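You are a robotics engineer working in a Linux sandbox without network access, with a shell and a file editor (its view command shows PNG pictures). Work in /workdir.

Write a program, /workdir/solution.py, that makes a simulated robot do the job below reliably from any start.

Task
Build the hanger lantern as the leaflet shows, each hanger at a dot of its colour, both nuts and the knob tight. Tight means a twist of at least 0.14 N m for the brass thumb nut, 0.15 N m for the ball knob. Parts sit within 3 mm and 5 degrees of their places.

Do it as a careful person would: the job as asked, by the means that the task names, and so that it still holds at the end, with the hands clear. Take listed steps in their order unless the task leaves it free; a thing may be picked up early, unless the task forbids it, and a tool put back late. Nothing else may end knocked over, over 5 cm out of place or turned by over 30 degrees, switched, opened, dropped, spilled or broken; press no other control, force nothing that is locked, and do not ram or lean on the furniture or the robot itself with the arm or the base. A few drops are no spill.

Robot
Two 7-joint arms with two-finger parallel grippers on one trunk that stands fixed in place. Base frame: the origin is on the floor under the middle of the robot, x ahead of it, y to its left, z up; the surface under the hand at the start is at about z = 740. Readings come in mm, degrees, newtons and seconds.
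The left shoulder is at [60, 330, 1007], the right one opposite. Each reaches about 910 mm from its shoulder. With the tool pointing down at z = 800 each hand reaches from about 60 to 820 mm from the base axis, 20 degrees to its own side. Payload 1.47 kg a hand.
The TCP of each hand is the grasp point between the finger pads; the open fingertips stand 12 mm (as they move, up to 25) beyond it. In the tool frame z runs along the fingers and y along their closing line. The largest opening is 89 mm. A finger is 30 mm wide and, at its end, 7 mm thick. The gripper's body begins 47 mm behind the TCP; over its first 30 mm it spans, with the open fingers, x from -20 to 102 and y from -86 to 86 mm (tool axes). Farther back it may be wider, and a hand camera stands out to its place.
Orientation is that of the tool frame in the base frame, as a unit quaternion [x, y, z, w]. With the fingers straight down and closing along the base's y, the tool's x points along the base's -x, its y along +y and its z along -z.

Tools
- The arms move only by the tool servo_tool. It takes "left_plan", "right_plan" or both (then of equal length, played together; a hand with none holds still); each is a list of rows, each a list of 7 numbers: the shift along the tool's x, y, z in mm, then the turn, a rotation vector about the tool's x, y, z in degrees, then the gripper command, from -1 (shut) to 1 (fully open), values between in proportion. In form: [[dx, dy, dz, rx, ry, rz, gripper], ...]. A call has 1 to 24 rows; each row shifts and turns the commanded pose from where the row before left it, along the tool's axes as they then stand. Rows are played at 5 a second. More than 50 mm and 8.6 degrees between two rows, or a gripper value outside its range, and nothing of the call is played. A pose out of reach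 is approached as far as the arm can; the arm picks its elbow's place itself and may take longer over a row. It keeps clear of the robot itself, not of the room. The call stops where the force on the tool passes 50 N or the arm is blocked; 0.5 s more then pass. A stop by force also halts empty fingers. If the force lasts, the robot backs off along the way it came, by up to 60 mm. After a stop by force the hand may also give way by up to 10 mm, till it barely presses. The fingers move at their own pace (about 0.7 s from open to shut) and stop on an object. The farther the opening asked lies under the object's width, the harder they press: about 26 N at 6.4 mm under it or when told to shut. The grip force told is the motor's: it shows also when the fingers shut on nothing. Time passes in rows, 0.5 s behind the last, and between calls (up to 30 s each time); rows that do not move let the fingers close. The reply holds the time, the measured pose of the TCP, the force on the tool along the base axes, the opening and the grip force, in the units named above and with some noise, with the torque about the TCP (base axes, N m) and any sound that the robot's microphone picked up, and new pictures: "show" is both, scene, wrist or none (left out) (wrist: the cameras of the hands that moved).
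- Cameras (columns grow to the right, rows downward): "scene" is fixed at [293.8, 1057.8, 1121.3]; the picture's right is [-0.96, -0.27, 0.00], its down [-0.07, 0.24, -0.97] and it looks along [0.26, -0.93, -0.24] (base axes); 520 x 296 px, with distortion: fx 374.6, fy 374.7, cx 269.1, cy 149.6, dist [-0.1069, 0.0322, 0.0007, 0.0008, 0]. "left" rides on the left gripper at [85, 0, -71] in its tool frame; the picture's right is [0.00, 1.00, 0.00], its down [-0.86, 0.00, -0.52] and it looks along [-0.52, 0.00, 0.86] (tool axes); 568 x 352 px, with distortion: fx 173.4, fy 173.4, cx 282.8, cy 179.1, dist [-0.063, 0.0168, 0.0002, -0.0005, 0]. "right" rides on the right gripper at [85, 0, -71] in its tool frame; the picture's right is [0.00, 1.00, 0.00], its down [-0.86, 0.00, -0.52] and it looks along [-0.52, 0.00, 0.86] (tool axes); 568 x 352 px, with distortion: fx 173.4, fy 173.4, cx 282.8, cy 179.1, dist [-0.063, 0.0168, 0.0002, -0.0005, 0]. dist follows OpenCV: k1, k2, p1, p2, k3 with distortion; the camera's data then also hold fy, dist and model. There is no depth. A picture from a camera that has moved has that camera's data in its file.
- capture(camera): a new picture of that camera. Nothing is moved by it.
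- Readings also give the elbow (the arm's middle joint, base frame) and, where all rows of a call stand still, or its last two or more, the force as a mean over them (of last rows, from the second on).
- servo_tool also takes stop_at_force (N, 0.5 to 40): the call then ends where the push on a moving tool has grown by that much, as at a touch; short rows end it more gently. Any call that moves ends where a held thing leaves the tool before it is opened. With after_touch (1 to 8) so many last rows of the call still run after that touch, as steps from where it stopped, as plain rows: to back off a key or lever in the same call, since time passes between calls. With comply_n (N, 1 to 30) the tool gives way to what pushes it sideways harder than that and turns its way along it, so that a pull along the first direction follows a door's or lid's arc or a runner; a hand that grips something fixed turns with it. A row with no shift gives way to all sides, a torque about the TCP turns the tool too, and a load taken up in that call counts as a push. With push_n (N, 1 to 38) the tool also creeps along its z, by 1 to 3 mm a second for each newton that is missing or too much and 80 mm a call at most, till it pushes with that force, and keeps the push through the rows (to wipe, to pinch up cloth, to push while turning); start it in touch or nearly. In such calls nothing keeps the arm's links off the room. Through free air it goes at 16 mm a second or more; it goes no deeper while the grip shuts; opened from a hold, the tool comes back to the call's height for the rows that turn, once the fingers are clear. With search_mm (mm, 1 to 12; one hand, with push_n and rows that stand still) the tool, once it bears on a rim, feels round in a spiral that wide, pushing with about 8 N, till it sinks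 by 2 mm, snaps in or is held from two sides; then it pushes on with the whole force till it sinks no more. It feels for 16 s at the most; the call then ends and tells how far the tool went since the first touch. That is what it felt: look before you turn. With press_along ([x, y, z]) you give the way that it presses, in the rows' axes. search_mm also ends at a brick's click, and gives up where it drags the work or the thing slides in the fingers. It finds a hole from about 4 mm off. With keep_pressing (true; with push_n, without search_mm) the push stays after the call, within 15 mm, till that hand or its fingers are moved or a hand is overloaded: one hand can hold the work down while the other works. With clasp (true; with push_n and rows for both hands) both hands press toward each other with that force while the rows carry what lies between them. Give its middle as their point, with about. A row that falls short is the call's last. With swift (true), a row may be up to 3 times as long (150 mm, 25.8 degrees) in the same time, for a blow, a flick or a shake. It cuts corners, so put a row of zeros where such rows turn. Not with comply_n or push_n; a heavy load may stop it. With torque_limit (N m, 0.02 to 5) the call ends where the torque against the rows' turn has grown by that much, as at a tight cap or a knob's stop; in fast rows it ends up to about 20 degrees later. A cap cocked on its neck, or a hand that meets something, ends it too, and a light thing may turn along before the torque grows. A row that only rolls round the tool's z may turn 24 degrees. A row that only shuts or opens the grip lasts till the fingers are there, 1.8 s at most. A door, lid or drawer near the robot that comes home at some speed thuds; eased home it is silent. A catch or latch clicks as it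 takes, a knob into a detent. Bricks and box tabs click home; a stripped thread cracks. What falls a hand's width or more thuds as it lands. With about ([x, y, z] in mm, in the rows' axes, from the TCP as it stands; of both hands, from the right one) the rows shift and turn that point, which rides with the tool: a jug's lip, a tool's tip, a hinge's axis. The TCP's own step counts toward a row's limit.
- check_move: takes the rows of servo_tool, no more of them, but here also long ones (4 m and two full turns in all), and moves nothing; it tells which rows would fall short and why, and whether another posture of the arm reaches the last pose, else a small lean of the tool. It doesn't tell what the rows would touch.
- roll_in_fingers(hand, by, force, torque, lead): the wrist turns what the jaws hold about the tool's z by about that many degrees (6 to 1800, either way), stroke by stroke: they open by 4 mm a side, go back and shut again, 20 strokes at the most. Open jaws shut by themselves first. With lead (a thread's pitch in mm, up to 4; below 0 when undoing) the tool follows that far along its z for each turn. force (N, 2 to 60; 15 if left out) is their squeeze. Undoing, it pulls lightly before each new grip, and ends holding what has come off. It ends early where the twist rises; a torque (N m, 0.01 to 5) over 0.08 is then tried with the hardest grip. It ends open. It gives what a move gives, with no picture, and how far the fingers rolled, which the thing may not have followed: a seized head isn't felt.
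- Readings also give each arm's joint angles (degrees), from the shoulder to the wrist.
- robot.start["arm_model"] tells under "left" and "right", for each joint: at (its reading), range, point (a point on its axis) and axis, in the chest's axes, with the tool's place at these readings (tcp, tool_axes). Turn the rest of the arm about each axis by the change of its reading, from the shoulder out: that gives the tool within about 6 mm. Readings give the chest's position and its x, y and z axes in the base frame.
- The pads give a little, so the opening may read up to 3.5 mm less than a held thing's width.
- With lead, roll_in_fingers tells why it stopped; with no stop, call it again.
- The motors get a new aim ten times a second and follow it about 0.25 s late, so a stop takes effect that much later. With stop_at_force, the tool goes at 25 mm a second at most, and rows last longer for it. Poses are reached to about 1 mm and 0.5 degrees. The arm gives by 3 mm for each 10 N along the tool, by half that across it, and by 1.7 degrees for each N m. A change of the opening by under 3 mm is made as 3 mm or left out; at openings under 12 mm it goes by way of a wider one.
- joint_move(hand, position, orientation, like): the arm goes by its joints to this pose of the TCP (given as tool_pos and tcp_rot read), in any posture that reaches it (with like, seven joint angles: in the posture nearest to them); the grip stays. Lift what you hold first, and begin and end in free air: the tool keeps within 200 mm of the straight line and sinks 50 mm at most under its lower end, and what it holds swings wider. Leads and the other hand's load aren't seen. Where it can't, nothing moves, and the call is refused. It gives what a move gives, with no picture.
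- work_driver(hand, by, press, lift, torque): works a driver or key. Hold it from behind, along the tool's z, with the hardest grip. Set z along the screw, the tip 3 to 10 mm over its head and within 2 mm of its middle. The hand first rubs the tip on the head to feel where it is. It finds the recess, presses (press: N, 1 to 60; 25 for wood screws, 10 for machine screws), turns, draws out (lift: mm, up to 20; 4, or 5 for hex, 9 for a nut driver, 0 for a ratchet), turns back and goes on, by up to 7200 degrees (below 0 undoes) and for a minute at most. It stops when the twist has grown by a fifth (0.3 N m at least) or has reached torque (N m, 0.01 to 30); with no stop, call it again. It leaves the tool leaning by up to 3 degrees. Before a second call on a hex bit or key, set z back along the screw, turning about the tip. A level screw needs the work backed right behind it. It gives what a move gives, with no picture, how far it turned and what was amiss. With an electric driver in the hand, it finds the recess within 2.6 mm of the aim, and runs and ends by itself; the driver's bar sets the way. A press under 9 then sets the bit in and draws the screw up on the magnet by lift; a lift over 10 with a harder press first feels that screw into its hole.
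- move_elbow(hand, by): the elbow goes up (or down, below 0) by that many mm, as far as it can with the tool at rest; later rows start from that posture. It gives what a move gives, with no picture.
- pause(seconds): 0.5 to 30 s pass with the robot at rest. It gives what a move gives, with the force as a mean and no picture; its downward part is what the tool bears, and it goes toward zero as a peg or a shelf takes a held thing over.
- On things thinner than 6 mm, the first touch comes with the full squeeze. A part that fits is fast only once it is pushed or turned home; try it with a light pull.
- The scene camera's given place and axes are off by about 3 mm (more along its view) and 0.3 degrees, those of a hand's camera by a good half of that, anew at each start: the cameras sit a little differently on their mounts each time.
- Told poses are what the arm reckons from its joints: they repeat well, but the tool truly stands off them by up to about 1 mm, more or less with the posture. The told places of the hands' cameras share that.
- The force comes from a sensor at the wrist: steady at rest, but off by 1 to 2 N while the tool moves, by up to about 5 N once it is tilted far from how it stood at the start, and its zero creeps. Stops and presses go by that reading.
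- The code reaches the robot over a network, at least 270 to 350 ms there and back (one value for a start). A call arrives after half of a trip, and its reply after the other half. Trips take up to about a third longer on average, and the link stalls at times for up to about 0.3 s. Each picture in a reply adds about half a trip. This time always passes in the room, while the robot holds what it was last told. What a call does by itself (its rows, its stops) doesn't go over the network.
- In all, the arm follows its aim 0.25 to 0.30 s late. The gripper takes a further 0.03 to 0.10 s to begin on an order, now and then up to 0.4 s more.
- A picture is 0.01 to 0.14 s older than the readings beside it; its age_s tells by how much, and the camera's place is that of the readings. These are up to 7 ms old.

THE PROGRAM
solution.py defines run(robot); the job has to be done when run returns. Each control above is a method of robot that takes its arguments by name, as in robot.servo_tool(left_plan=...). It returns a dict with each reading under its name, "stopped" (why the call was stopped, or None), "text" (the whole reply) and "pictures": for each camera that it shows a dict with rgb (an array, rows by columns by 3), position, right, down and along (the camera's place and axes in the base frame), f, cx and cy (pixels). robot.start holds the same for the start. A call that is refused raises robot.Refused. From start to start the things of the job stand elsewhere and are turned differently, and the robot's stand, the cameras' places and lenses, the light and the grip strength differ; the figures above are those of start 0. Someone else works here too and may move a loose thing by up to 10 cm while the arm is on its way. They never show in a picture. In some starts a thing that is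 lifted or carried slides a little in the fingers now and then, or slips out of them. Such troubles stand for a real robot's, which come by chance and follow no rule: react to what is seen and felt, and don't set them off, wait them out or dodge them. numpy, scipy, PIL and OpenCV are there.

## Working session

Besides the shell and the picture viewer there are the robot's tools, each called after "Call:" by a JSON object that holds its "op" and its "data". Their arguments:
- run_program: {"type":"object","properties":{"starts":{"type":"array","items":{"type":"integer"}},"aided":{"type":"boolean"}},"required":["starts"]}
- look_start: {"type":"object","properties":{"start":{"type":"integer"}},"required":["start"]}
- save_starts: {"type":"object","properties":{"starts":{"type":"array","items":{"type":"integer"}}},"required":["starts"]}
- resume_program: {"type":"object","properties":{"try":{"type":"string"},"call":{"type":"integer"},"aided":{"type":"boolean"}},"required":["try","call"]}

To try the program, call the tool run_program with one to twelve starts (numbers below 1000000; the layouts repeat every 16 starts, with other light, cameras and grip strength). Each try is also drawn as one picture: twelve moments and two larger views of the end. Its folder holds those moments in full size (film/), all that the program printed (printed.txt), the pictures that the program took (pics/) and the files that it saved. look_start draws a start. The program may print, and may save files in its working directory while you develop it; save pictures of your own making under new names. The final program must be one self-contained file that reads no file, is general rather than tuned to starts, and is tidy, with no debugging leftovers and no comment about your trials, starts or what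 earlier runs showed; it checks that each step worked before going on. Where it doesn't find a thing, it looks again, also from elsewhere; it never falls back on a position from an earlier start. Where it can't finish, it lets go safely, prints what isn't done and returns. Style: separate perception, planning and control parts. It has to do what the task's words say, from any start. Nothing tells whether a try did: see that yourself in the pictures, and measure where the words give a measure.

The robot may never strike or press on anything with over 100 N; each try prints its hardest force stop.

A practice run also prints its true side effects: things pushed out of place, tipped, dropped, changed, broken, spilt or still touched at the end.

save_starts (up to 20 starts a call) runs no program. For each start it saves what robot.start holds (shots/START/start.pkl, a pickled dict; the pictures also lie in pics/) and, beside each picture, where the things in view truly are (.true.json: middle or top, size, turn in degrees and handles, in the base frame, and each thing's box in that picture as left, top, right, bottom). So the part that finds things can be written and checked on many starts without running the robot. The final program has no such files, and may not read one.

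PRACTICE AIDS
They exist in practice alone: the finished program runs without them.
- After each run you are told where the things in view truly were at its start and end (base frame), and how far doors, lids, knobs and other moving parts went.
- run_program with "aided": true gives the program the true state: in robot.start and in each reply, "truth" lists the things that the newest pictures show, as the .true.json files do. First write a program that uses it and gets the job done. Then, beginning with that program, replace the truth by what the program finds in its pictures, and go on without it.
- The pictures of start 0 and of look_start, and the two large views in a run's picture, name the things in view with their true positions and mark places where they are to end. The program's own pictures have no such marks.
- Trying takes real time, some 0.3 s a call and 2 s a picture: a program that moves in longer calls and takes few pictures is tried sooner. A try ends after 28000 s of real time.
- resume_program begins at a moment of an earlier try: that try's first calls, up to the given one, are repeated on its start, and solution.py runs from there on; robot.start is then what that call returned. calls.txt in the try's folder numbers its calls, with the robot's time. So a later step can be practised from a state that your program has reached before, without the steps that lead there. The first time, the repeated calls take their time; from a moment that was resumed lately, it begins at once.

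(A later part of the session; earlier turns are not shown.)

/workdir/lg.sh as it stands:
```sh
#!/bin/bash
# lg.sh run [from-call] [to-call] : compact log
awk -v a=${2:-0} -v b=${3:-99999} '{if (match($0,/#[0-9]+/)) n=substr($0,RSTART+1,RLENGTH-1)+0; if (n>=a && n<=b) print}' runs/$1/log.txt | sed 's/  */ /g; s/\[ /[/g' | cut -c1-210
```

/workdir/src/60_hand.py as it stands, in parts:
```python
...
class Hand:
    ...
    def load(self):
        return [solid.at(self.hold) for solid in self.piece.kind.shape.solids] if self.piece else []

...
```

Call:
{"op": "run_program", "data": {"starts": [17,19,20,21,22,23,24,25,26,27,29,31], "aided": true}}

```text
start 17: the program ran to its end; ended at 424 s after 219 calls; force stops 0; side effects: none; picture: runs/023_start17/film.png
truly, at the start (base frame, mm): battery candle middle [340.0, 73.0, 799.0], turned 90.0 degrees; frosted sleeve middle [617.0, 210.0, 816.0], turned -90.0 degrees; wooden bead middle [477.0, 164.0, 757.0], turned 107.0 degrees; wooden bead middle [357.0, 169.0, 757.0], turned -78.0 degrees; slotted disc middle [417.0, 353.0, 790.0], turned -90.0 degrees; yellow hanger middle [403.0, -220.0, 877.0], turned 0.0 degrees; teal hanger middle [403.0, -275.0, 877.0], turned 0.0 degrees; yellow hanger middle [403.0, -330.0, 877.0], turned 0.0 degrees; teal hanger middle [403.0, -385.0, 877.0], turned 0.0 degrees; yellow hanger middle [543.0, -220.0, 877.0], turned 0.0 degrees; teal hanger middle [543.0, -275.0, 877.0], turned 0.0 degrees; yellow hanger middle [543.0, -330.0, 877.0], turned 0.0 degrees; teal hanger middle [543.0, -385.0, 877.0], turned 0.0 degrees; tin lid middle [592.0, 353.0, 766.0], turned -90.0 degrees; brass thumb nut middle [502.0, 230.0, 755.0], turned -90.0 degrees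; brass thumb nut middle [420.0, 160.0, 755.0], turned -176.0 degrees
truly, at the end (base frame, mm): battery candle middle [517.0, 6.0, 815.0], turned 45.0 degrees; frosted sleeve middle [518.0, 7.0, 838.0], turned -17.0 degrees; slotted disc middle [518.0, 6.0, 1004.0], turned -90.0 degrees; yellow hanger middle [403.0, -220.0, 877.0], turned 0.0 degrees; teal hanger middle [403.0, -275.0, 877.0], turned 0.0 degrees; yellow hanger middle [403.0, -330.0, 877.0], turned 0.0 degrees; teal hanger middle [403.0, -385.0, 877.0], turned 0.0 degrees; yellow hanger middle [543.0, -220.0, 877.0], turned 0.0 degrees; teal hanger middle [543.0, -275.0, 877.0], turned 0.0 degrees; yellow hanger middle [543.0, -330.0, 877.0], turned 0.0 degrees; teal hanger middle [543.0, -385.0, 877.0], turned 0.0 degrees; tin lid middle [592.0, 353.0, 766.0], turned -90.0 degrees; brass thumb nut middle [502.0, 230.0, 755.0], turned -90.0 degrees; brass thumb nut middle [420.0, 160.0, 755.0], turned -176.0 degrees; ball knob middle [549.0, 205.0, 764.0], turned -90.0 degrees; lantern base middle [517.0, 6.0, 870.0], turned -90.0 degrees
dev stop
END #219 424s real 766

start 19: the program ran to its end; ended at 322 s after 148 calls; force stops 0; side effects: none; picture: runs/023_start19/film.png
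truly, at the start (base frame, mm): battery candle middle [433.0, 162.0, 799.0], turned 88.0 degrees; frosted sleeve middle [682.0, 208.0, 816.0], turned -11.0 degrees; wooden bead middle [427.0, 98.0, 757.0], turned -170.0 degrees; wooden bead middle [380.0, 246.0, 757.0], turned 83.0 degrees; slotted disc middle [437.0, 391.0, 790.0], turned -141.0 degrees; yellow hanger middle [453.0, -220.0, 877.0], turned 0.0 degrees; teal hanger middle [453.0, -275.0, 877.0], turned 0.0 degrees; yellow hanger middle [453.0, -330.0, 877.0], turned 0.0 degrees; teal hanger middle [453.0, -385.0, 877.0], turned 0.0 degrees; yellow hanger middle [593.0, -220.0, 877.0], turned 0.0 degrees; teal hanger middle [593.0, -275.0, 877.0], turned 0.0 degrees; yellow hanger middle [593.0, -330.0, 877.0], turned 0.0 degrees; teal hanger middle [593.0, -385.0, 877.0], turned 0.0 degrees; tin lid middle [642.0, 353.0, 766.0], turned -90.0 degrees; brass thumb nut middle [500.0, 241.0, 755.0], turned -166.0 degrees; brass thumb nut middle [552.0, 175.0, 755.0], turned -90.0 degrees
truly, at the end (base frame, mm): battery candle middle [568.0, 5.0, 815.0], turned 28.0 degrees; frosted sleeve middle [567.0, 6.0, 838.0], turned -26.0 degrees; slotted disc middle [568.0, 5.0, 1004.0], turned 90.0 degrees; yellow hanger middle [453.0, -220.0, 877.0], turned 0.0 degrees; teal hanger middle [453.0, -275.0, 877.0], turned 0.0 degrees; yellow hanger middle [453.0, -330.0, 877.0], turned 0.0 degrees; teal hanger middle [453.0, -385.0, 877.0], turned 0.0 degrees; yellow hanger middle [593.0, -220.0, 877.0], turned 0.0 degrees; teal hanger middle [593.0, -275.0, 877.0], turned 0.0 degrees; yellow hanger middle [593.0, -330.0, 877.0], turned 0.0 degrees; teal hanger middle [593.0, -385.0, 877.0], turned 0.0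 degrees; tin lid middle [642.0, 353.0, 766.0], turned -90.0 degrees; brass thumb nut middle [500.0, 241.0, 755.0], turned -166.0 degrees; brass thumb nut middle [552.0, 175.0, 755.0], turned -90.0 degrees; ball knob middle [593.0, 188.0, 764.0], turned -105.0 degrees; lantern base middle [568.0, 5.0, 870.0], turned -90.0 degrees
dev stop
END #148 321s real 557

start 20: the program ran to its end; ended at 702 s after 415 calls; force stops 0; side effects: none; picture: runs/023_start20/film.png
truly, at the start (base frame, mm): battery candle middle [518.0, 336.0, 799.0], turned 83.0 degrees; frosted sleeve middle [820.0, 299.0, 816.0], turned 79.0 degrees; wooden bead middle [571.0, 351.0, 757.0], turned -70.0 degrees; wooden bead middle [502.0, 199.0, 757.0], turned 101.0 degrees; slotted disc middle [567.0, 453.0, 790.0], turned -90.0 degrees; yellow hanger middle [553.0, -120.0, 877.0], turned 0.0 degrees; teal hanger middle [553.0, -175.0, 877.0], turned 0.0 degrees; yellow hanger middle [553.0, -230.0, 877.0], turned 0.0 degrees; teal hanger middle [553.0, -285.0, 877.0], turned 0.0 degrees; yellow hanger middle [693.0, -120.0, 877.0], turned 0.0 degrees; teal hanger middle [693.0, -175.0, 877.0], turned 0.0 degrees; yellow hanger middle [693.0, -230.0, 877.0], turned 0.0 degrees; teal hanger middle [693.0, -285.0, 877.0], turned 0.0 degrees; tin lid middle [742.0, 453.0, 766.0], turned -90.0 degrees; brass thumb nut middle [638.0, 314.0, 755.0], turned 170.0 degrees; brass thumb nut middle [564.0, 254.0, 755.0], turned -76.0 degrees
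truly, at the end (base frame, mm): slotted disc middle [567.0, 453.0, 790.0], turned -89.0 degrees; yellow hanger middle [553.0, -120.0, 877.0], turned 0.0 degrees; teal hanger middle [553.0, -175.0, 877.0], turned 0.0 degrees; yellow hanger middle [553.0, -230.0, 877.0], turned 0.0 degrees; teal hanger middle [553.0, -285.0, 877.0], turned 0.0 degrees; yellow hanger middle [693.0, -120.0, 877.0], turned 0.0 degrees; teal hanger middle [693.0, -175.0, 877.0], turned 0.0 degrees; yellow hanger middle [693.0, -230.0, 877.0], turned 0.0 degrees; teal hanger middle [693.0, -285.0, 877.0], turned 0.0 degrees; tin lid middle [742.0, 453.0, 766.0], turned -90.0 degrees; brass thumb nut middle [638.0, 314.0, 755.0], turned 170.0 degrees; brass thumb nut middle [564.0, 254.0, 755.0], turned -76.0 degrees; ball knob middle [699.0, 269.0, 764.0], turned -73.0 degrees; lantern base middle [667.0, 105.0, 870.0], turned -90.0 degrees; hanger lantern board middle [655.0, 105.0, 757.0], turned -90.0 degrees; mug middle [310.0, -620.0, 895.0], turned 20.0 degrees
Trying again, as the disc does not go into its seat.
Trying again, as the disc does not go into its seat.
Trying again, as the disc does not go into its seat.
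Stopped, as the disc does not go into its seat. Not done: 1 x disc not fitted, 2 x nut not fitted, 4 x yellow hanger not fitted, 4 x teal hanger not fitted, 1 x lid not fitted, 1 x knob not fitted.
END #415 702s real 1251

start 21: the program ran to its end; ended at 150 s after 74 calls; force stops 0; side effects: none; picture: runs/023_start21/film.png
truly, at the start (base frame, mm): battery candle middle [455.0, 201.0, 799.0], turned -87.0 degrees; frosted sleeve middle [701.0, 256.0, 816.0], turned -81.0 degrees; wooden bead middle [451.0, 124.0, 757.0], turned 96.0 degrees; wooden bead middle [359.0, 284.0, 750.0], turned 91.0 degrees; slotted disc middle [421.0, 444.0, 789.0], turned 155.0 degrees; yellow hanger middle [453.0, -170.0, 877.0], turned 0.0 degrees; teal hanger middle [453.0, -225.0, 877.0], turned 0.0 degrees; yellow hanger middle [453.0, -280.0, 877.0], turned 0.0 degrees; teal hanger middle [453.0, -335.0, 877.0], turned 0.0 degrees; yellow hanger middle [593.0, -170.0, 877.0], turned 0.0 degrees; teal hanger middle [593.0, -225.0, 877.0], turned 0.0 degrees; yellow hanger middle [593.0, -280.0, 877.0], turned 0.0 degrees; teal hanger middle [593.0, -335.0, 877.0], turned 0.0 degrees; tin lid middle [642.0, 403.0, 766.0], turned -90.0 degrees; brass thumb nut middle [465.0, 310.0, 755.0], turned -26.0 degrees; brass thumb nut middle [495.0, 261.0, 755.0], turned 74.0 degrees
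truly, at the end (base frame, mm): battery candle middle [466.0, 270.0, 771.0], turned -7.0 degrees; frosted sleeve middle [701.0, 256.0, 816.0], turned -81.0 degrees; wooden bead middle [451.0, 124.0, 757.0], turned 96.0 degrees; wooden bead middle [359.0, 284.0, 750.0], turned 91.0 degrees; slotted disc middle [421.0, 444.0, 789.0], turned 155.0 degrees; yellow hanger middle [453.0, -170.0, 877.0], turned 0.0 degrees; teal hanger middle [453.0, -225.0, 877.0], turned 0.0 degrees; yellow hanger middle [453.0, -280.0, 877.0], turned 0.0 degrees; teal hanger middle [453.0, -335.0, 877.0], turned 0.0 degrees; yellow hanger middle [593.0, -170.0, 877.0], turned 0.0 degrees; teal hanger middle [593.0, -225.0, 877.0], turned 0.0 degrees; yellow hanger middle [593.0, -280.0, 877.0], turned 0.0 degrees; teal hanger middle [593.0, -335.0, 877.0], turned 0.0 degrees; tin lid middle [642.0, 403.0, 766.0], turned -90.0 degrees; brass thumb nut middle [486.0, 330.0, 755.0], turned 99.0 degrees; brass thumb nut middle [495.0, 261.0, 755.0], turned 74.0 degrees
Trying again, as no candle is to be seen.
Trying again, as no candle is to be seen.
Trying again, as no candle is to be seen.
Stopped, as no candle is to be seen. Not done: 1 x candle not fitted, 1 x sleeve not fitted, 2 x bead not fitted, 1 x disc not fitted, 2 x nut not fitted, 4 x yellow hanger not fitted, 4 x teal hanger
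END #74 149s real 281

start 22: the program ran to its end; ended at 488 s after 205 calls; force stops 0; side effects: none; picture: runs/023_start22/film.png
truly, at the start (base frame, mm): battery candle middle [515.0, 142.0, 799.0], turned -136.0 degrees; frosted sleeve middle [767.0, 160.0, 816.0], turned -90.0 degrees; wooden bead middle [852.0, 119.0, 750.0], turned -94.0 degrees; wooden bead middle [505.0, 58.0, 757.0], turned 160.0 degrees; slotted disc middle [546.0, 316.0, 790.0], turned -90.0 degrees; yellow hanger middle [553.0, -270.0, 877.0], turned 0.0 degrees; teal hanger middle [553.0, -325.0, 877.0], turned 0.0 degrees; yellow hanger middle [553.0, -380.0, 877.0], turned 0.0 degrees; teal hanger middle [553.0, -435.0, 877.0], turned 0.0 degrees; yellow hanger middle [693.0, -270.0, 877.0], turned 0.0 degrees; teal hanger middle [693.0, -325.0, 877.0], turned 0.0 degrees; yellow hanger middle [693.0, -380.0, 877.0], turned 0.0 degrees; teal hanger middle [693.0, -435.0, 877.0], turned 0.0 degrees; tin lid middle [742.0, 303.0, 766.0], turned -90.0 degrees; brass thumb nut middle [583.0, 193.0, 755.0], turned -160.0 degrees; brass thumb nut middle [609.0, 75.0, 755.0], turned 177.0 degrees
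truly, at the end (base frame, mm): frosted sleeve middle [667.0, -45.0, 838.0], turned -75.0 degrees; wooden bead middle [668.0, 2.0, 963.0], turned -160.0 degrees; slotted disc middle [668.0, -46.0, 1004.0], turned 90.0 degrees; yellow hanger middle [553.0, -270.0, 877.0], turned 0.0 degrees; teal hanger middle [553.0, -325.0, 877.0], turned 0.0 degrees; yellow hanger middle [553.0, -380.0, 877.0], turned 0.0 degrees; teal hanger middle [553.0, -435.0, 877.0], turned 0.0 degrees; yellow hanger middle [693.0, -270.0, 877.0], turned 0.0 degrees; teal hanger middle [693.0, -325.0, 877.0], turned 0.0 degrees; yellow hanger middle [693.0, -380.0, 877.0], turned 0.0 degrees; teal hanger middle [693.0, -435.0, 877.0], turned 0.0 degrees; tin lid middle [742.0, 303.0, 766.0], turned -90.0 degrees; brass thumb nut middle [583.0, 193.0, 755.0], turned -160.0 degrees; brass thumb nut middle [609.0, 75.0, 755.0], turned 176.0 degrees; ball knob middle [700.0, 155.0, 764.0], turned -90.0 degrees; lantern base middle [668.0, -45.0, 870.0], turned -90.0 degrees
Trying again, as the bead is no longer where it was.
dev stop
END #204 487s real 825

start 23: the program ran to its end; ended at 345 s after 161 calls; force stops 0; side effects: none; picture: runs/023_start23/film.png
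truly, at the start (base frame, mm): battery candle middle [401.0, 221.0, 799.0], turned 81.0 degrees; frosted sleeve middle [667.0, 310.0, 816.0], turned -90.0 degrees; wooden bead middle [444.0, 295.0, 757.0], turned -121.0 degrees; wooden bead middle [449.0, 157.0, 757.0], turned 114.0 degrees; slotted disc middle [467.0, 453.0, 790.0], turned -90.0 degrees; yellow hanger middle [453.0, -120.0, 877.0], turned 0.0 degrees; teal hanger middle [453.0, -175.0, 877.0], turned 0.0 degrees; yellow hanger middle [453.0, -230.0, 877.0], turned 0.0 degrees; teal hanger middle [453.0, -285.0, 877.0], turned 0.0 degrees; yellow hanger middle [593.0, -120.0, 877.0], turned 0.0 degrees; teal hanger middle [593.0, -175.0, 877.0], turned 0.0 degrees; yellow hanger middle [593.0, -230.0, 877.0], turned 0.0 degrees; teal hanger middle [593.0, -285.0, 877.0], turned 0.0 degrees; tin lid middle [642.0, 453.0, 766.0], turned -90.0 degrees; brass thumb nut middle [530.0, 352.0, 755.0], turned 6.0 degrees; brass thumb nut middle [552.0, 275.0, 755.0], turned -90.0 degrees
truly, at the end (base frame, mm): frosted sleeve middle [567.0, 104.0, 838.0], turned -120.0 degrees; slotted disc middle [567.0, 104.0, 1004.0], turned -90.0 degrees; yellow hanger middle [453.0, -120.0, 877.0], turned 0.0 degrees; teal hanger middle [453.0, -175.0, 877.0], turned 0.0 degrees; yellow hanger middle [453.0, -230.0, 877.0], turned 0.0 degrees; teal hanger middle [453.0, -285.0, 877.0], turned 0.0 degrees; yellow hanger middle [593.0, -120.0, 877.0], turned 0.0 degrees; teal hanger middle [593.0, -175.0, 877.0], turned 0.0 degrees; yellow hanger middle [593.0, -230.0, 877.0], turned 0.0 degrees; teal hanger middle [593.0, -285.0, 877.0], turned 0.0 degrees; tin lid middle [642.0, 453.0, 766.0], turned -90.0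 degrees; brass thumb nut middle [530.0, 352.0, 755.0], turned 6.0 degrees; brass thumb nut middle [552.0, 275.0, 755.0], turned -90.0 degrees; ball knob middle [599.0, 305.0, 764.0], turned -90.0 degrees; lantern base middle [567.0, 105.0, 870.0], turned -90.0 degrees; hanger lantern board middle [555.0, 105.0, 757.0], turned -90.0 degrees
Trying again, as the bead is no longer where it was.
dev stop
END #161 344s real 593

start 24: the program ran to its end; ended at 338 s after 161 calls; force stops 0; side effects: none; picture: runs/023_start24/film.png
truly, at the start (base frame, mm): battery candle middle [419.0, 196.0, 799.0], turned 118.0 degrees; frosted sleeve middle [667.0, 310.0, 816.0], turned -90.0 degrees; wooden bead middle [456.0, 317.0, 757.0], turned 129.0 degrees; wooden bead middle [359.0, 284.0, 750.0], turned -89.0 degrees; slotted disc middle [467.0, 453.0, 790.0], turned -90.0 degrees; yellow hanger middle [453.0, -120.0, 877.0], turned 0.0 degrees; teal hanger middle [453.0, -175.0, 877.0], turned 0.0 degrees; yellow hanger middle [453.0, -230.0, 877.0], turned 0.0 degrees; teal hanger middle [453.0, -285.0, 877.0], turned 0.0 degrees; yellow hanger middle [593.0, -120.0, 877.0], turned 0.0 degrees; teal hanger middle [593.0, -175.0, 877.0], turned 0.0 degrees; yellow hanger middle [593.0, -230.0, 877.0], turned 0.0 degrees; teal hanger middle [593.0, -285.0, 877.0], turned 0.0 degrees; tin lid middle [642.0, 453.0, 766.0], turned -90.0 degrees; brass thumb nut middle [552.0, 330.0, 755.0], turned -90.0 degrees; brass thumb nut middle [575.0, 271.0, 755.0], turned -63.0 degrees
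truly, at the end (base frame, mm): frosted sleeve middle [567.0, 105.0, 838.0], turned -120.0 degrees; slotted disc middle [567.0, 105.0, 1004.0], turned -90.0 degrees; yellow hanger middle [453.0, -120.0, 877.0], turned 0.0 degrees; teal hanger middle [453.0, -175.0, 877.0], turned 0.0 degrees; yellow hanger middle [453.0, -230.0, 877.0], turned 0.0 degrees; teal hanger middle [453.0, -285.0, 877.0], turned 0.0 degrees; yellow hanger middle [593.0, -120.0, 877.0], turned 0.0 degrees; teal hanger middle [593.0, -175.0, 877.0], turned 0.0 degrees; yellow hanger middle [593.0, -230.0, 877.0], turned 0.0 degrees; teal hanger middle [593.0, -285.0, 877.0], turned 0.0 degrees; tin lid middle [642.0, 453.0, 766.0], turned -90.0 degrees; brass thumb nut middle [552.0, 330.0, 755.0], turned -90.0 degrees; brass thumb nut middle [575.0, 271.0, 755.0], turned -63.0 degrees; ball knob middle [610.0, 328.0, 764.0], turned 3.0 degrees; lantern base middle [567.0, 105.0, 870.0], turned -90.0 degrees; hanger lantern board middle [555.0, 105.0, 757.0], turned -90.0 degrees
Trying again, as the left arm cannot get there (it found no way there; nothing moved).
dev stop
END #158 337s real 591

start 25: the program ran to its end; ended at 317 s after 156 calls; force stops 0; side effects: none; picture: runs/023_start25/film.png
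truly, at the start (base frame, mm): battery candle middle [427.0, 223.0, 799.0], turned -177.0 degrees; frosted sleeve middle [722.0, 271.0, 816.0], turned 89.0 degrees; wooden bead middle [631.0, 273.0, 757.0], turned 99.0 degrees; wooden bead middle [383.0, 157.0, 757.0], turned -34.0 degrees; slotted disc middle [459.0, 452.0, 790.0], turned -89.0 degrees; yellow hanger middle [453.0, -170.0, 877.0], turned 0.0 degrees; teal hanger middle [453.0, -225.0, 877.0], turned 0.0 degrees; yellow hanger middle [453.0, -280.0, 877.0], turned 0.0 degrees; teal hanger middle [453.0, -335.0, 877.0], turned 0.0 degrees; yellow hanger middle [593.0, -170.0, 877.0], turned 0.0 degrees; teal hanger middle [593.0, -225.0, 877.0], turned 0.0 degrees; yellow hanger middle [593.0, -280.0, 877.0], turned 0.0 degrees; teal hanger middle [593.0, -335.0, 877.0], turned 0.0 degrees; tin lid middle [642.0, 403.0, 766.0], turned -90.0 degrees; brass thumb nut middle [476.0, 230.0, 755.0], turned -156.0 degrees; brass thumb nut middle [480.0, 175.0, 755.0], turned 54.0 degrees
truly, at the end (base frame, mm): battery candle middle [567.0, 55.0, 815.0], turned 109.0 degrees; frosted sleeve middle [566.0, 55.0, 838.0], turned 73.0 degrees; slotted disc middle [567.0, 56.0, 1004.0], turned -90.0 degrees; yellow hanger middle [453.0, -170.0, 877.0], turned 0.0 degrees; teal hanger middle [453.0, -225.0, 877.0], turned 0.0 degrees; yellow hanger middle [453.0, -280.0, 877.0], turned 0.0 degrees; teal hanger middle [453.0, -335.0, 877.0], turned 0.0 degrees; yellow hanger middle [593.0, -170.0, 877.0], turned 0.0 degrees; teal hanger middle [593.0, -225.0, 877.0], turned 0.0 degrees; yellow hanger middle [593.0, -280.0, 877.0], turned 0.0 degrees; teal hanger middle [593.0, -335.0, 877.0], turned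 0.0 degrees; tin lid middle [643.0, 403.0, 766.0], turned -90.0 degrees; brass thumb nut middle [476.0, 230.0, 755.0], turned -156.0 degrees; brass thumb nut middle [480.0, 175.0, 755.0], turned 54.0 degrees; ball knob middle [553.0, 284.0, 764.0], turned -144.0 degrees; lantern base middle [567.0, 55.0, 870.0], turned -90.0 degrees
dev stop
END #156 317s real 546

start 26: the program ran to its end; ended at 346 s after 164 calls; force stops 0; side effects: none; picture: runs/023_start26/film.png
truly, at the start (base frame, mm): battery candle middle [394.0, 144.0, 799.0], turned -47.0 degrees; frosted sleeve middle [678.0, 147.0, 816.0], turned 88.0 degrees; wooden bead middle [425.0, 35.0, 757.0], turned 104.0 degrees; wooden bead middle [491.0, 95.0, 757.0], turned 29.0 degrees; slotted disc middle [433.0, 326.0, 790.0], turned -124.0 degrees; yellow hanger middle [453.0, -270.0, 877.0], turned 0.0 degrees; teal hanger middle [453.0, -325.0, 877.0], turned 0.0 degrees; yellow hanger middle [453.0, -380.0, 877.0], turned 0.0 degrees; teal hanger middle [453.0, -435.0, 877.0], turned 0.0 degrees; yellow hanger middle [593.0, -270.0, 877.0], turned 0.0 degrees; teal hanger middle [593.0, -325.0, 877.0], turned 0.0 degrees; yellow hanger middle [593.0, -380.0, 877.0], turned 0.0 degrees; teal hanger middle [593.0, -435.0, 877.0], turned 0.0 degrees; tin lid middle [665.0, 331.0, 766.0], turned 89.0 degrees; brass thumb nut middle [490.0, 192.0, 755.0], turned -98.0 degrees; brass thumb nut middle [562.0, 115.0, 755.0], turned 77.0 degrees
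truly, at the end (base frame, mm): battery candle middle [567.0, -46.0, 815.0], turned -107.0 degrees; frosted sleeve middle [567.0, -45.0, 838.0], turned 73.0 degrees; slotted disc middle [567.0, -44.0, 1004.0], turned -90.0 degrees; yellow hanger middle [453.0, -270.0, 877.0], turned 0.0 degrees; teal hanger middle [453.0, -325.0, 877.0], turned 0.0 degrees; yellow hanger middle [453.0, -380.0, 877.0], turned 0.0 degrees; teal hanger middle [453.0, -435.0, 877.0], turned 0.0 degrees; yellow hanger middle [593.0, -270.0, 877.0], turned 0.0 degrees; teal hanger middle [593.0, -325.0, 877.0], turned 0.0 degrees; yellow hanger middle [593.0, -380.0, 877.0], turned 0.0 degrees; teal hanger middle [593.0, -435.0, 877.0], turned 0.0 degrees; tin lid middle [665.0, 331.0, 766.0], turned 89.0 degrees; brass thumb nut middle [490.0, 192.0, 755.0], turned -98.0 degrees; brass thumb nut middle [562.0, 115.0, 755.0], turned 77.0 degrees; ball knob middle [597.0, 183.0, 764.0], turned 170.0 degrees; lantern base middle [567.0, -45.0, 870.0], turned -90.0 degrees
dev stop
END #164 345s real 603

start 27: the program ran to its end; ended at 563 s after 295 calls; force stops 0; side effects: none; picture: runs/023_start27/film.png
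truly, at the start (base frame, mm): battery candle middle [527.0, 310.0, 799.0], turned -90.0 degrees; frosted sleeve middle [767.0, 310.0, 816.0], turned -90.0 degrees; wooden bead middle [479.0, 186.0, 757.0], turned 28.0 degrees; wooden bead middle [535.0, 254.0, 757.0], turned -66.0 degrees; slotted disc middle [519.0, 494.0, 789.0], turned -39.0 degrees; yellow hanger middle [553.0, -120.0, 877.0], turned 0.0 degrees; teal hanger middle [553.0, -175.0, 877.0], turned 0.0 degrees; yellow hanger middle [553.0, -230.0, 877.0], turned 0.0 degrees; teal hanger middle [553.0, -285.0, 877.0], turned 0.0 degrees; yellow hanger middle [693.0, -120.0, 877.0], turned 0.0 degrees; teal hanger middle [693.0, -175.0, 877.0], turned 0.0 degrees; yellow hanger middle [693.0, -230.0, 877.0], turned 0.0 degrees; teal hanger middle [693.0, -285.0, 877.0], turned 0.0 degrees; tin lid middle [742.0, 453.0, 766.0], turned -90.0 degrees; brass thumb nut middle [590.0, 337.0, 755.0], turned -65.0 degrees; brass thumb nut middle [652.0, 275.0, 755.0], turned -90.0 degrees
truly, at the end (base frame, mm): frosted sleeve middle [667.0, 104.0, 838.0], turned -89.0 degrees; wooden bead middle [668.0, 150.0, 963.0], turned -81.0 degrees; slotted disc middle [669.0, 105.0, 1004.0], turned -89.0 degrees; yellow hanger middle [553.0, -120.0, 877.0], turned 0.0 degrees; teal hanger middle [553.0, -175.0, 877.0], turned 0.0 degrees; yellow hanger middle [553.0, -230.0, 877.0], turned 0.0 degrees; teal hanger middle [553.0, -285.0, 877.0], turned 0.0 degrees; yellow hanger middle [693.0, -120.0, 877.0], turned 0.0 degrees; teal hanger middle [693.0, -175.0, 877.0], turned 0.0 degrees; yellow hanger middle [693.0, -230.0, 877.0], turned 0.0 degrees; teal hanger middle [693.0, -285.0, 877.0], turned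 0.0 degrees; tin lid middle [743.0, 453.0, 766.0], turned -90.0 degrees; brass thumb nut middle [590.0, 337.0, 755.0], turned -65.0 degrees; brass thumb nut middle [653.0, 275.0, 755.0], turned -90.0 degrees; ball knob middle [700.0, 305.0, 764.0], turned -90.0 degrees; lantern base middle [668.0, 104.0, 870.0], turned -90.0 degrees
Trying again, as the disc does not go into its seat.
Trying again, as the disc does not go into its seat.
dev stop
END #295 562s real 977

start 29: the program ran to its end; ended at 48 s after 18 calls; force stops 1, the hardest at 137 N; side effects: primer was pushed out of place; picture: runs/023_start29/film.png
truly, at the start (base frame, mm): battery candle middle [526.0, 277.0, 799.0], turned -134.0 degrees; frosted sleeve middle [767.0, 310.0, 816.0], turned -90.0 degrees; wooden bead middle [606.0, 345.0, 757.0], turned -175.0 degrees; wooden bead middle [629.0, 272.0, 757.0], turned 4.0 degrees; slotted disc middle [535.0, 543.0, 789.0], turned 117.0 degrees; yellow hanger middle [553.0, -120.0, 877.0], turned 0.0 degrees; teal hanger middle [553.0, -175.0, 877.0], turned 0.0 degrees; yellow hanger middle [553.0, -230.0, 877.0], turned 0.0 degrees; teal hanger middle [553.0, -285.0, 877.0], turned 0.0 degrees; yellow hanger middle [693.0, -120.0, 877.0], turned 0.0 degrees; teal hanger middle [693.0, -175.0, 877.0], turned 0.0 degrees; yellow hanger middle [693.0, -230.0, 877.0], turned 0.0 degrees; teal hanger middle [693.0, -285.0, 877.0], turned 0.0 degrees; tin lid middle [742.0, 453.0, 766.0], turned -90.0 degrees; brass thumb nut middle [652.0, 330.0, 755.0], turned -90.0 degrees; brass thumb nut middle [587.0, 220.0, 755.0], turned -72.0 degrees
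truly, at the end (base frame, mm): battery candle middle [526.0, 277.0, 799.0], turned -134.0 degrees; frosted sleeve middle [767.0, 310.0, 816.0], turned -90.0 degrees; wooden bead middle [606.0, 345.0, 757.0], turned -175.0 degrees; wooden bead middle [629.0, 272.0, 757.0], turned 4.0 degrees; slotted disc middle [535.0, 543.0, 789.0], turned 117.0 degrees; yellow hanger middle [553.0, -120.0, 877.0], turned 0.0 degrees; teal hanger middle [553.0, -175.0, 877.0], turned 0.0 degrees; yellow hanger middle [553.0, -230.0, 877.0], turned 0.0 degrees; teal hanger middle [553.0, -285.0, 877.0], turned 0.0 degrees; yellow hanger middle [693.0, -120.0, 877.0], turned 0.0 degrees; teal hanger middle [693.0, -175.0, 877.0], turned 0.0 degrees; yellow hanger middle [693.0, -230.0, 877.0], turned 0.0 degrees; teal hanger middle [693.0, -285.0, 877.0], turned 0.0 degrees; tin lid middle [742.0, 453.0, 766.0], turned -90.0 degrees; brass thumb nut middle [652.0, 330.0, 755.0], turned -90.0 degrees; brass thumb nut middle [587.0, 220.0, 755.0], turned -72.0 degrees
Stopped, as the right arm did not get through (stopped (right hand): the force on the tool passed its limit at 137 N (the readings are from after the stop); the commanded pose is now the measured one)
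END #18 48s real 145

start 31: the program ran to its end; ended at 314 s after 148 calls; force stops 0; side effects: none; picture: runs/023_start31/film.png
truly, at the start (base frame, mm): battery candle middle [423.0, 5.0, 799.0], turned 89.0 degrees; frosted sleeve middle [671.0, 142.0, 816.0], turned -78.0 degrees; wooden bead middle [452.0, 114.0, 757.0], turned -158.0 degrees; wooden bead middle [432.0, 169.0, 757.0], turned -169.0 degrees; slotted disc middle [435.0, 351.0, 790.0], turned -6.0 degrees; yellow hanger middle [453.0, -270.0, 877.0], turned 0.0 degrees; teal hanger middle [453.0, -325.0, 877.0], turned 0.0 degrees; yellow hanger middle [453.0, -380.0, 877.0], turned 0.0 degrees; teal hanger middle [453.0, -435.0, 877.0], turned 0.0 degrees; yellow hanger middle [593.0, -270.0, 877.0], turned 0.0 degrees; teal hanger middle [593.0, -325.0, 877.0], turned 0.0 degrees; yellow hanger middle [593.0, -380.0, 877.0], turned 0.0 degrees; teal hanger middle [593.0, -435.0, 877.0], turned 0.0 degrees; tin lid middle [642.0, 303.0, 766.0], turned -90.0 degrees; brass thumb nut middle [507.0, 142.0, 755.0], turned 57.0 degrees; brass thumb nut middle [552.0, 125.0, 755.0], turned -90.0 degrees
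truly, at the end (base frame, mm): battery candle middle [568.0, -46.0, 815.0], turned 44.0 degrees; frosted sleeve middle [567.0, -46.0, 838.0], turned -93.0 degrees; slotted disc middle [568.0, -45.0, 1004.0], turned -90.0 degrees; yellow hanger middle [453.0, -270.0, 877.0], turned 0.0 degrees; teal hanger middle [453.0, -325.0, 877.0], turned 0.0 degrees; yellow hanger middle [453.0, -380.0, 877.0], turned 0.0 degrees; teal hanger middle [453.0, -435.0, 877.0], turned 0.0 degrees; yellow hanger middle [593.0, -270.0, 877.0], turned 0.0 degrees; teal hanger middle [593.0, -325.0, 877.0], turned 0.0 degrees; yellow hanger middle [593.0, -380.0, 877.0], turned 0.0 degrees; teal hanger middle [593.0, -435.0, 877.0], turned 0.0 degrees; tin lid middle [643.0, 303.0, 766.0], turned -90.0 degrees; brass thumb nut middle [507.0, 142.0, 755.0], turned 57.0 degrees; ball knob middle [600.0, 155.0, 764.0], turned -90.0 degrees; lantern base middle [567.0, -45.0, 870.0], turned -90.0 degrees; hanger lantern board middle [555.0, -45.0, 757.0], turned -90.0 degrees
dev stop
END #148 313s real 550
```

```bash
cd /workdir; ./lg.sh 023_start29 | tail -22; echo ------; ./lg.sh 023_start21 28 60 | head -60
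```

```text
 #15 24s jm l p[677.2 352. 965.7] e[0.2 -0.3 0.1] F[0.2 0.2 -0.3] Tz-0.02 gap0.0 q [-10, 32, 1, 74, 19, 78, -104]
 #16 24s look left off [-0.2 -0.6 0.2]
 SEARCH pale 4 [657. 355.3 749.1] (250, 320) 1.4s 
 0.62 [766.9 309.8 748.1] y-0.0 t0.0
 SEARCH pale 4 [657. 355.3 749.1] (250, 320) 1.4s 
 0.57 [525.5 276.7 748.8] y-0.0 t0.0
 SEARCH pale 4 [657. 355.3 749.1] (250, 320) 1.5s 
 0.58 [742.6 453.2 748.4] y-0.0 t0.7
 SEARCH wood 4 [657. 355.3 749.1] (250, 320) 2.9s 
 0.68 [534.4 534.8 757.9] y25.9 t12.9
 SEARCH teal 4 [657. 355.3 749.1] (250, 320) 1.0s 
 0.63 [698.7 304.8 749. ] y-0.0 t0.0
 SEARCH brass 4 [657. 355.3 749.1] (250, 320) 1.3s 
 0.52 [651.9 330. 749.3] y0.0 t0.0 
 0.50 [586.2 219.8 749.6] y-0.0 t0.0
 SEARCH wood 4 [657. 355.3 749.1] (250, 320) 8.7s 
 0.45 [628.3 271.8 748.8] y0.0 t0.0 
 0.42 [605.4 344.7 749.2] y-0.0 t0.0
 #17 46s jm l p[384.2 272.7 1131.6] e[-0.7 -0. -0.3] F[-0.1 -0.1 -0.1] Tz0.00 gap0.0 q [10, -36, 0, 124, 0, 81, 0]
 TEXT 18 stops so far: 1, the hardest at 137 N stopped (right hand): the force on the tool passed its limit at 137 N (the readings are from after the stop); the commanded pose is now the measured one
Stopped, as the right arm did not get through (stopped (right hand): the force on the tool passed its limit at 137 N (the readings are from after the stop); the commanded pose is now the measured one). Not done
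END #18 48s real 145
------
 #28 70s play1 r p[547.9 11.3 1047.3] e[-0.4 0.1 0.4] F[0.3 0. -0.2] Tz0.01 gap0.0
 #29 73s jm r p[384.7 -273.3 1132.5] e[-0.3 -0.6 0.5] F[0.3 0.1 0.2] Tz0.00 gap0.0 q [10, -36, 0, 124, 0, 82, 0]
 #30 75s play1 l p[384.8 272.7 1131.6] e[-0.2 0. -0.4] F[0.1 0.5 -0.2] Tz-0.01 gap45.0
 #31 78s jm l p[486.6 210.8 984.7] e[-0.3 -0.5 -0.5] F[0. 0.4 0.6] Tz0.02 gap45.0 q [11, 6, 1, 105, 6, 84, 2]
 #32 78s look left off [0.7 0.4 0.5]
 #33 81s jm l p[475. 168. 983.4] e[0.2 0.4 -0.3] F[0. 0.4 0.1] Tz0.01 gap45.0 q [27, 6, 0, 107, -12, 82, -77]
 #34 81s look left off [-0.1 0.3 -0.2]
 SEARCH pale 2 [455.3 201.3 748.9] 30 0.0s
 SEARCH pale 2 [455.3 201.3 748.9] 140 0.9s
 #35 85s jm l p[451. 233.3 875.5] e[3.5 -0.6 6. ] F[1.2 -1.4 10.8] Tz-0.02 gap45.6 q [12, 5, -5, 126, 14, 65, -150]
 #36 85s look left off [3.6 -0.6 6.3]
 SEARCH pale 1 [397.9 205.6 748.9] 130 0.6s
 #37 88s jm l p[416.6 410.2 869.1] e[-0.9 1.1 -0.3] F[0.2 0.6 0.2] Tz0.00 gap45.0 q [-2, -2, -18, 136, 16, 60, -140]
 #38 88s look left off [0.2 0.1 -0.1]
 SEARCH pale 1 [397.9 355.6 748.9] 130 0.4s
 SEARCH pale 0 [397.8 505.6 748.9] 130 0.0s
 #39 92s jm l p[548. 563.6 869.2] e[0.2 1. -0.2] F[0. 0.3 0.3] Tz0.00 gap45.0 q [-32, 27, 0, 97, 18, 68, -130]
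 #40 92s look left off [0.1 0.3 0.1]
 SEARCH pale 1 [547.8 505.6 748.9] 130 0.5s
 #41 94s jm l p[567.2 408.3 869.7] e[-0.3 -0.8 0.3] F[0. 0.4 0.2] Tz0.02 gap45.0 q [-16, 22, 1, 103, 16, 67, -133]
 #42 94s look left off [0.1 -0.4 0.7]
 SEARCH pale 1 [547.9 355.6 748.9] 130 0.5s
 #43 98s jm l p[584.6 270.7 868.8] e[-0.1 1.5 -0.6] F[-0.1 0.5 0. ] Tz0.02 gap45.0 q [-1, 26, 2, 98, 15, 69, -136]
 #44 98s look left off [-0.1 1.7 -0.1]
 SEARCH pale 1 [547.9 225.6 748.9] 130 0.6s
 SEARCH pale 0 [697.9 225.6 748.9] 130 0.0s
 SEARCH pale 0 [697.9 375.6 748.9] 130 0.0s
Trying again, as no candle is to be seen.
== #44 98s add candle
 #45 102s jm l p[447.9 233.4 869.8] e[0.4 -0.5 0.3] F[-0.2 0.4 -0.1] Tz0.02 gap45.0 q [7, 6, 1, 126, 13, 64, -149]
 #46 102s look left off [0.6 -0.2 0.7]
 SEARCH pale 1 [397.9 205.6 748.9] 130 0.5s
 #47 105s jm l p[416.9 409.7 869.1] e[-0.6 0.6 -0.3] F[-0.1 0.3 0.1] Tz0.01 gap45.0 q [-8, -2, -13, 136, 16, 60, -140]
 #48 105s look left off [0.5 -0. 0. ]
 SEARCH pale 1 [397.9 355.6 748.9] 130 0.6s
 SEARCH pale 0 [397.8 505.6 748.9] 130 0.0s
 #49 108s jm l p[548.3 562.9 869.5] e[0.5 0.3 0.1] F[-0.1 0.6 0.2] Tz0.01 gap45.0 q [-32, 27, 1, 97, 18, 68, -130]
 #50 108s look left off [0.4 -0.1 0.3]
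 SEARCH pale 1 [547.8 505.6 748.9] 130 0.4s
 #51 112s jm l p[567.4 409.9 869.8] e[-0.1 0.8 0.4] F[-0.1 0.5 0.2] Tz0.01 gap45.0 q [-17, 23, 1, 103, 16, 67, -134]
 #52 112s look left off [0.1 1. 0.7]
 SEARCH pale 1 [547.9 355.6 748.9] 130 0.4s
 #53 114s jm l p[584.4 269.8 869.5] e[-0.3 0.6 0.1] F[-0.3 0.3 -0.1] Tz0.01 gap45.0 q [-1, 26, 2, 98, 15, 69, -136]
 #54 114s look left off [0.6 1.3 0.4]
 SEARCH pale 1 [547.9 225.6 748.9] 130 0.6s
 SEARCH pale 0 [697.9 225.6 748.9] 130 0.0s
 SEARCH pale 0 [697.9 375.6 748.9] 130 0.0s
Trying again, as no candle is to be seen.
== #54 114s add candle
 #55 118s jm l p[447.8 234.1 869.4] e[0.3 0.2 -0.1] F[-0.2 0.6 0.4] Tz0.03 gap45.0 q [6, 6, 1, 126, 13, 65, -150]
 #56 118s look left off [0.8 0.3 0.1]
 SEARCH pale 1 [397.9 205.6 748.9] 130 0.6s
 #57 122s jm l p[417.9 409.5 869.3] e[0.4 0.4 -0.1] F[0. 0.5 0. ] Tz0.01 gap45.0 q [-8, -2, -12, 136, 16, 60, -140]
 #58 122s look left off [0.3 0.4 0.5]
 SEARCH pale 1 [397.9 355.6 748.9] 130 0.6s
 SEARCH pale 0 [397.8 505.6 748.9] 130 0.0s
 #59 126s jm l p[547.7 561.8 869.8] e[-0.1 -0.8 0.4] F[0. 0.6 0. ] Tz0.01 gap45.0 q [-32, 27, 0, 97, 17, 68, -130]
 #60 126s look left off [-0.1 -0.6 0.4]
 SEARCH pale 1 [547.8 505.6 748.9] 130 0.5s
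```

View /workdir/runs/023_start29/film.png

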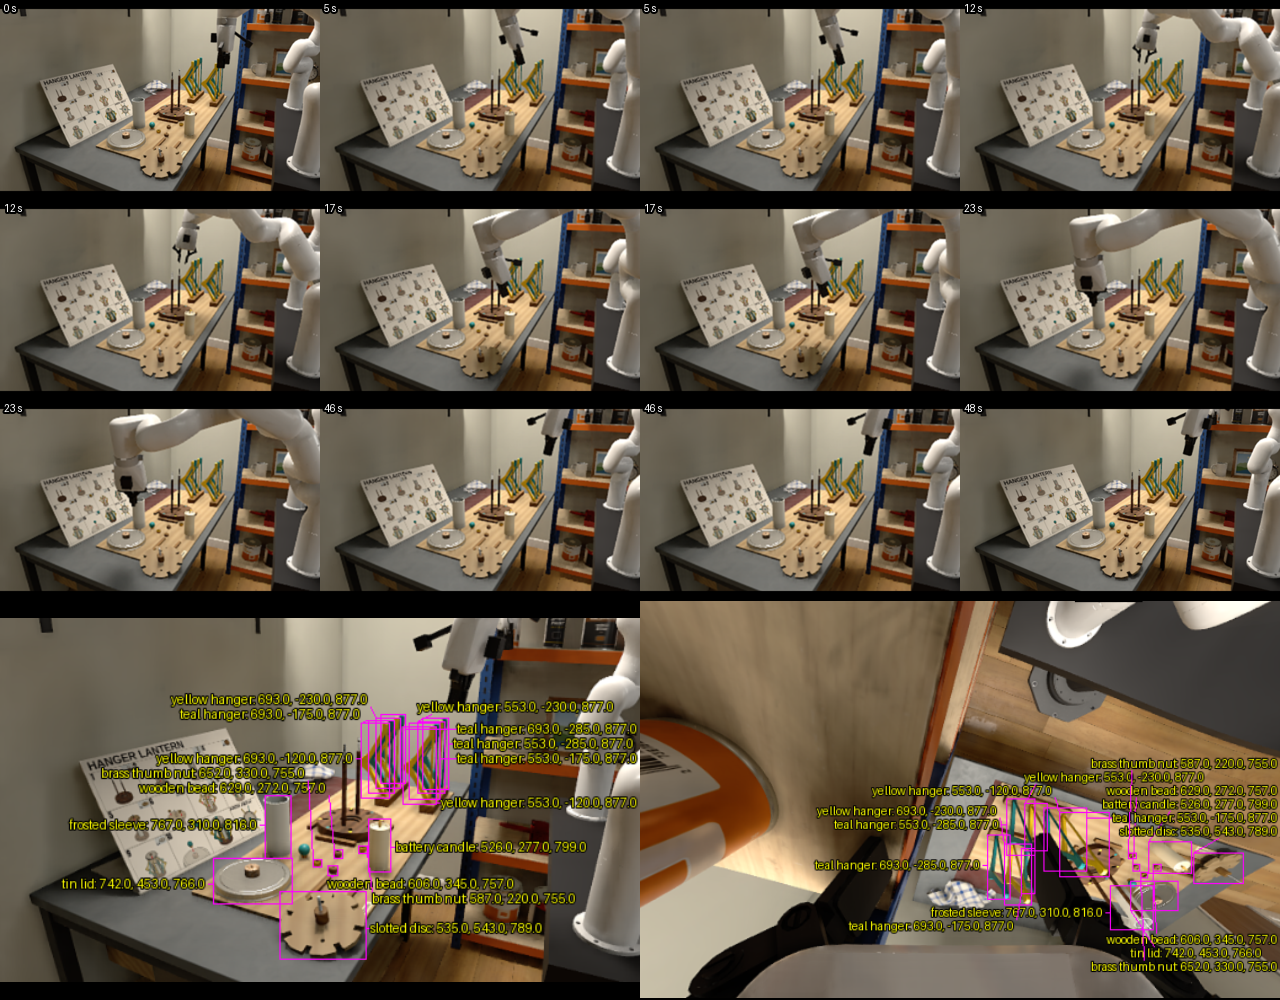

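```bash
cd /workdir && tail -3 runs/023_start29/calls.txt | cut -c1-700; ls runs/023_start29 runs/023_start29/pics | head -40; for s in 17 19 20 21 22 23 24 25 26 27 31; do grep -m1 " jm r" runs/023_start$s/log.txt | sed 's/  */ /g' | cut -c1-170; done; python - <<'EOF'
import pickle,glob
for s in (13,4,11,0,7):
    try:
        d=pickle.load(open(f'/workdir/shots/{s}/start.pkl','rb'));print(s,d['right_joint angles'],d['right_tool_pos'],d['left_joint angles'])
    except Exception as e: print(s,e)
print(d['arm_model']['right']['range'])
EOF
```

```text
16 24.6 s capture
17 46.3 s joint_move
18 48.3 s joint_move
runs/023_start29:
calls.txt
film
film.png
log.txt
pics
printed.txt
solution.py

runs/023_start29/pics:
000_left.json
000_left.png
000_right.json
000_right.png
000_scene.json
000_scene.png
002_left.json
002_left.png
006_left.json
006_left.png
009_left.json
009_left.png
013_left.json
013_left.png
015_left.json
015_left.png
017_left.json
017_left.png
020_left.json
020_left.png
 #18 49s jm r p[ 363.2 -339.1 1076.3] e[-0. -0.1 -0. ] F[0. 0.4 0.4] Tz0.02 gap88.9 q [-10, -22, -1, 120, 11, 97, -141]
 #19 53s jm r p[ 415.2 -338.8 1076.2] e[0.1 0.3 0.5] F[-0.2 0.5 -0.2] Tz0.01 gap88.8 q [-8, -12, -2, 111, 12, 96, -140]
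 #18 50s jm r p[ 476.6 -252.7 1075.9] e[-0.1 -0.3 -0.2] F[-0.3 0.2 0. ] Tz-0.05 gap88.8 q [1, -12, -1, 114, 19, 79, -94]
 #19 51s jm r p[ 414.2 -288.6 1075.8] e[-0.5 -0. 0.1] F[ 0.3 0.2 -0.2] Tz0.01 gap88.7 q [-3, -14, 0, 113, 14, 94, -134]
 #19 50s jm r p[ 514.9 -301.2 1076. ] e[ 0.6 -0. 0. ] F[-0.4 -0.2 -0.3] Tz-0.01 gap88.7 q [10, 8, 1, 88, -12, 98, 141]
 #18 51s jm r p[ 425.2 -223.2 1076.2] e[-0.2 0.6 0.1] F[-0.3 -0.2 0.4] Tz-0.02 gap88.7 q [9, -7, -1, 106, 12, 96, -142]
 #19 51s jm r p[ 426.8 -223.7 1075.4] e[-0.1 -0.3 -0.6] F[-1. -0.3 0.1] Tz-0.03 gap88.8 q [10, -7, -1, 106, 12, 96, -142]
 #19 49s jm r p[ 414.2 -289.2 1074.8] e[ 0.1 -0.4 -0.6] F[-0.1 0.2 0.2] Tz0.02 gap88.7 q [-2, -14, -1, 113, 14, 94, -133]
 #19 56s jm r p[ 414.8 -301. 1075.2] e[ 0.3 -0.5 -0.1] F[ 0.3 0.2 -0.5] Tz0.00 gap88.9 q [11, -11, 2, 110, -11, 97, 143]
 #18 49s jm r p[ 528.1 -224.2 1075.6] e[ 0.1 -0.2 -0.4] F[-0.2 0.2 -0.4] Tz0.00 gap88.8 q [7, 14, 0, 80, 11, 101, -143]
 #19 52s jm r p[ 414.3 -301.3 1074.8] e[-0.2 -0.5 -0.2] F[ 0. -0.7 -0.3] Tz-0.02 gap88.8 q [12, -11, 1, 110, -11, 97, 143]
13 [45.0, -15.5, -7.2, 113.2, -2.0, 82.1, -141.7] [380.8, -92.7, 1086.8] [60.0, -27.9, -21.6, 111.5, -9.9, 94.8, -140.1]
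4 [64.3, -25.9, -24.4, 112.2, -10.4, 91.6, -138.1] [362.2, -148.8, 1130.4] [50.2, -28.6, -25.7, 116.1, -12.0, 89.9, -152.7]
11 [33.8, -6.6, -4.3, 111.4, -0.6, 75.0, -150.3] [449.3, -112.0, 1044.4] [71.0, -23.1, -40.8, 120.1, -15.2, 78.2, -144.4]
0 [63.8, -37.4, -36.9, 127.2, -21.5, 84.5, -144.9] [388.1, -252.8, 1058.3] [29.2, -3.4, 2.2, 108.0, 0.3, 75.5, -148.5]
7 [47.0, -16.6, -9.6, 107.6, -2.7, 88.8, -142.1] [376.9, -106.1, 1126.1] [63.4, -35.7, -24.1, 116.3, -13.9, 96.8, -138.3]
[[-175.0, 175.0], [-116.0, 118.0], [-175.0, 175.0], [-3.0, 181.0], [-175.0, 175.0], [-95.0, 178.0], [-175.0, 175.0]]
```

Call:
{"op": "save_starts", "data": {"starts": [29]}}

```text
shots/29: start.pkl, pics/000_scene.true.json, pics/000_right.true.json, pics/000_left.true.json
```

```bash
cd /workdir && ls runs/023_start29/film; cat runs/023_start29/printed.txt | cut -c1-600; grep -h "REFUSED" runs/02*/log.txt | sort | uniq -c; cat mot0.py | grep -n -i "joint_move" -A3 | head -20
```

```text
00_0s.png
01_5s.png
02_5s.png
03_12s.png
04_12s.png
05_17s.png
06_17s.png
07_23s.png
08_23s.png
09_46s.png
10_46s.png
11_48s.png
Stopped, as the right arm did not get through (stopped (right hand): the force on the tool passed its limit at 137 N (the readings are from after the stop); the commanded pose is now the measured one)
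END #18 48s real 145
      5   REFUSED joint_move it found no way there; nothing moved
56:    A.take(robot.joint_move(hand=A.side,position=list(map(float,p)),orientation=Rot.from_matrix(R).as_quat().tolist(),like=q.tolist()))
57-    A.cp=np.array(p,float);A.cR=R;A.log('jm')
58-def fw(az): return np.array([np.cos(np.radians(az)),np.sin(np.radians(az)),0])
59-Z=np.array([0,0,1.])
```

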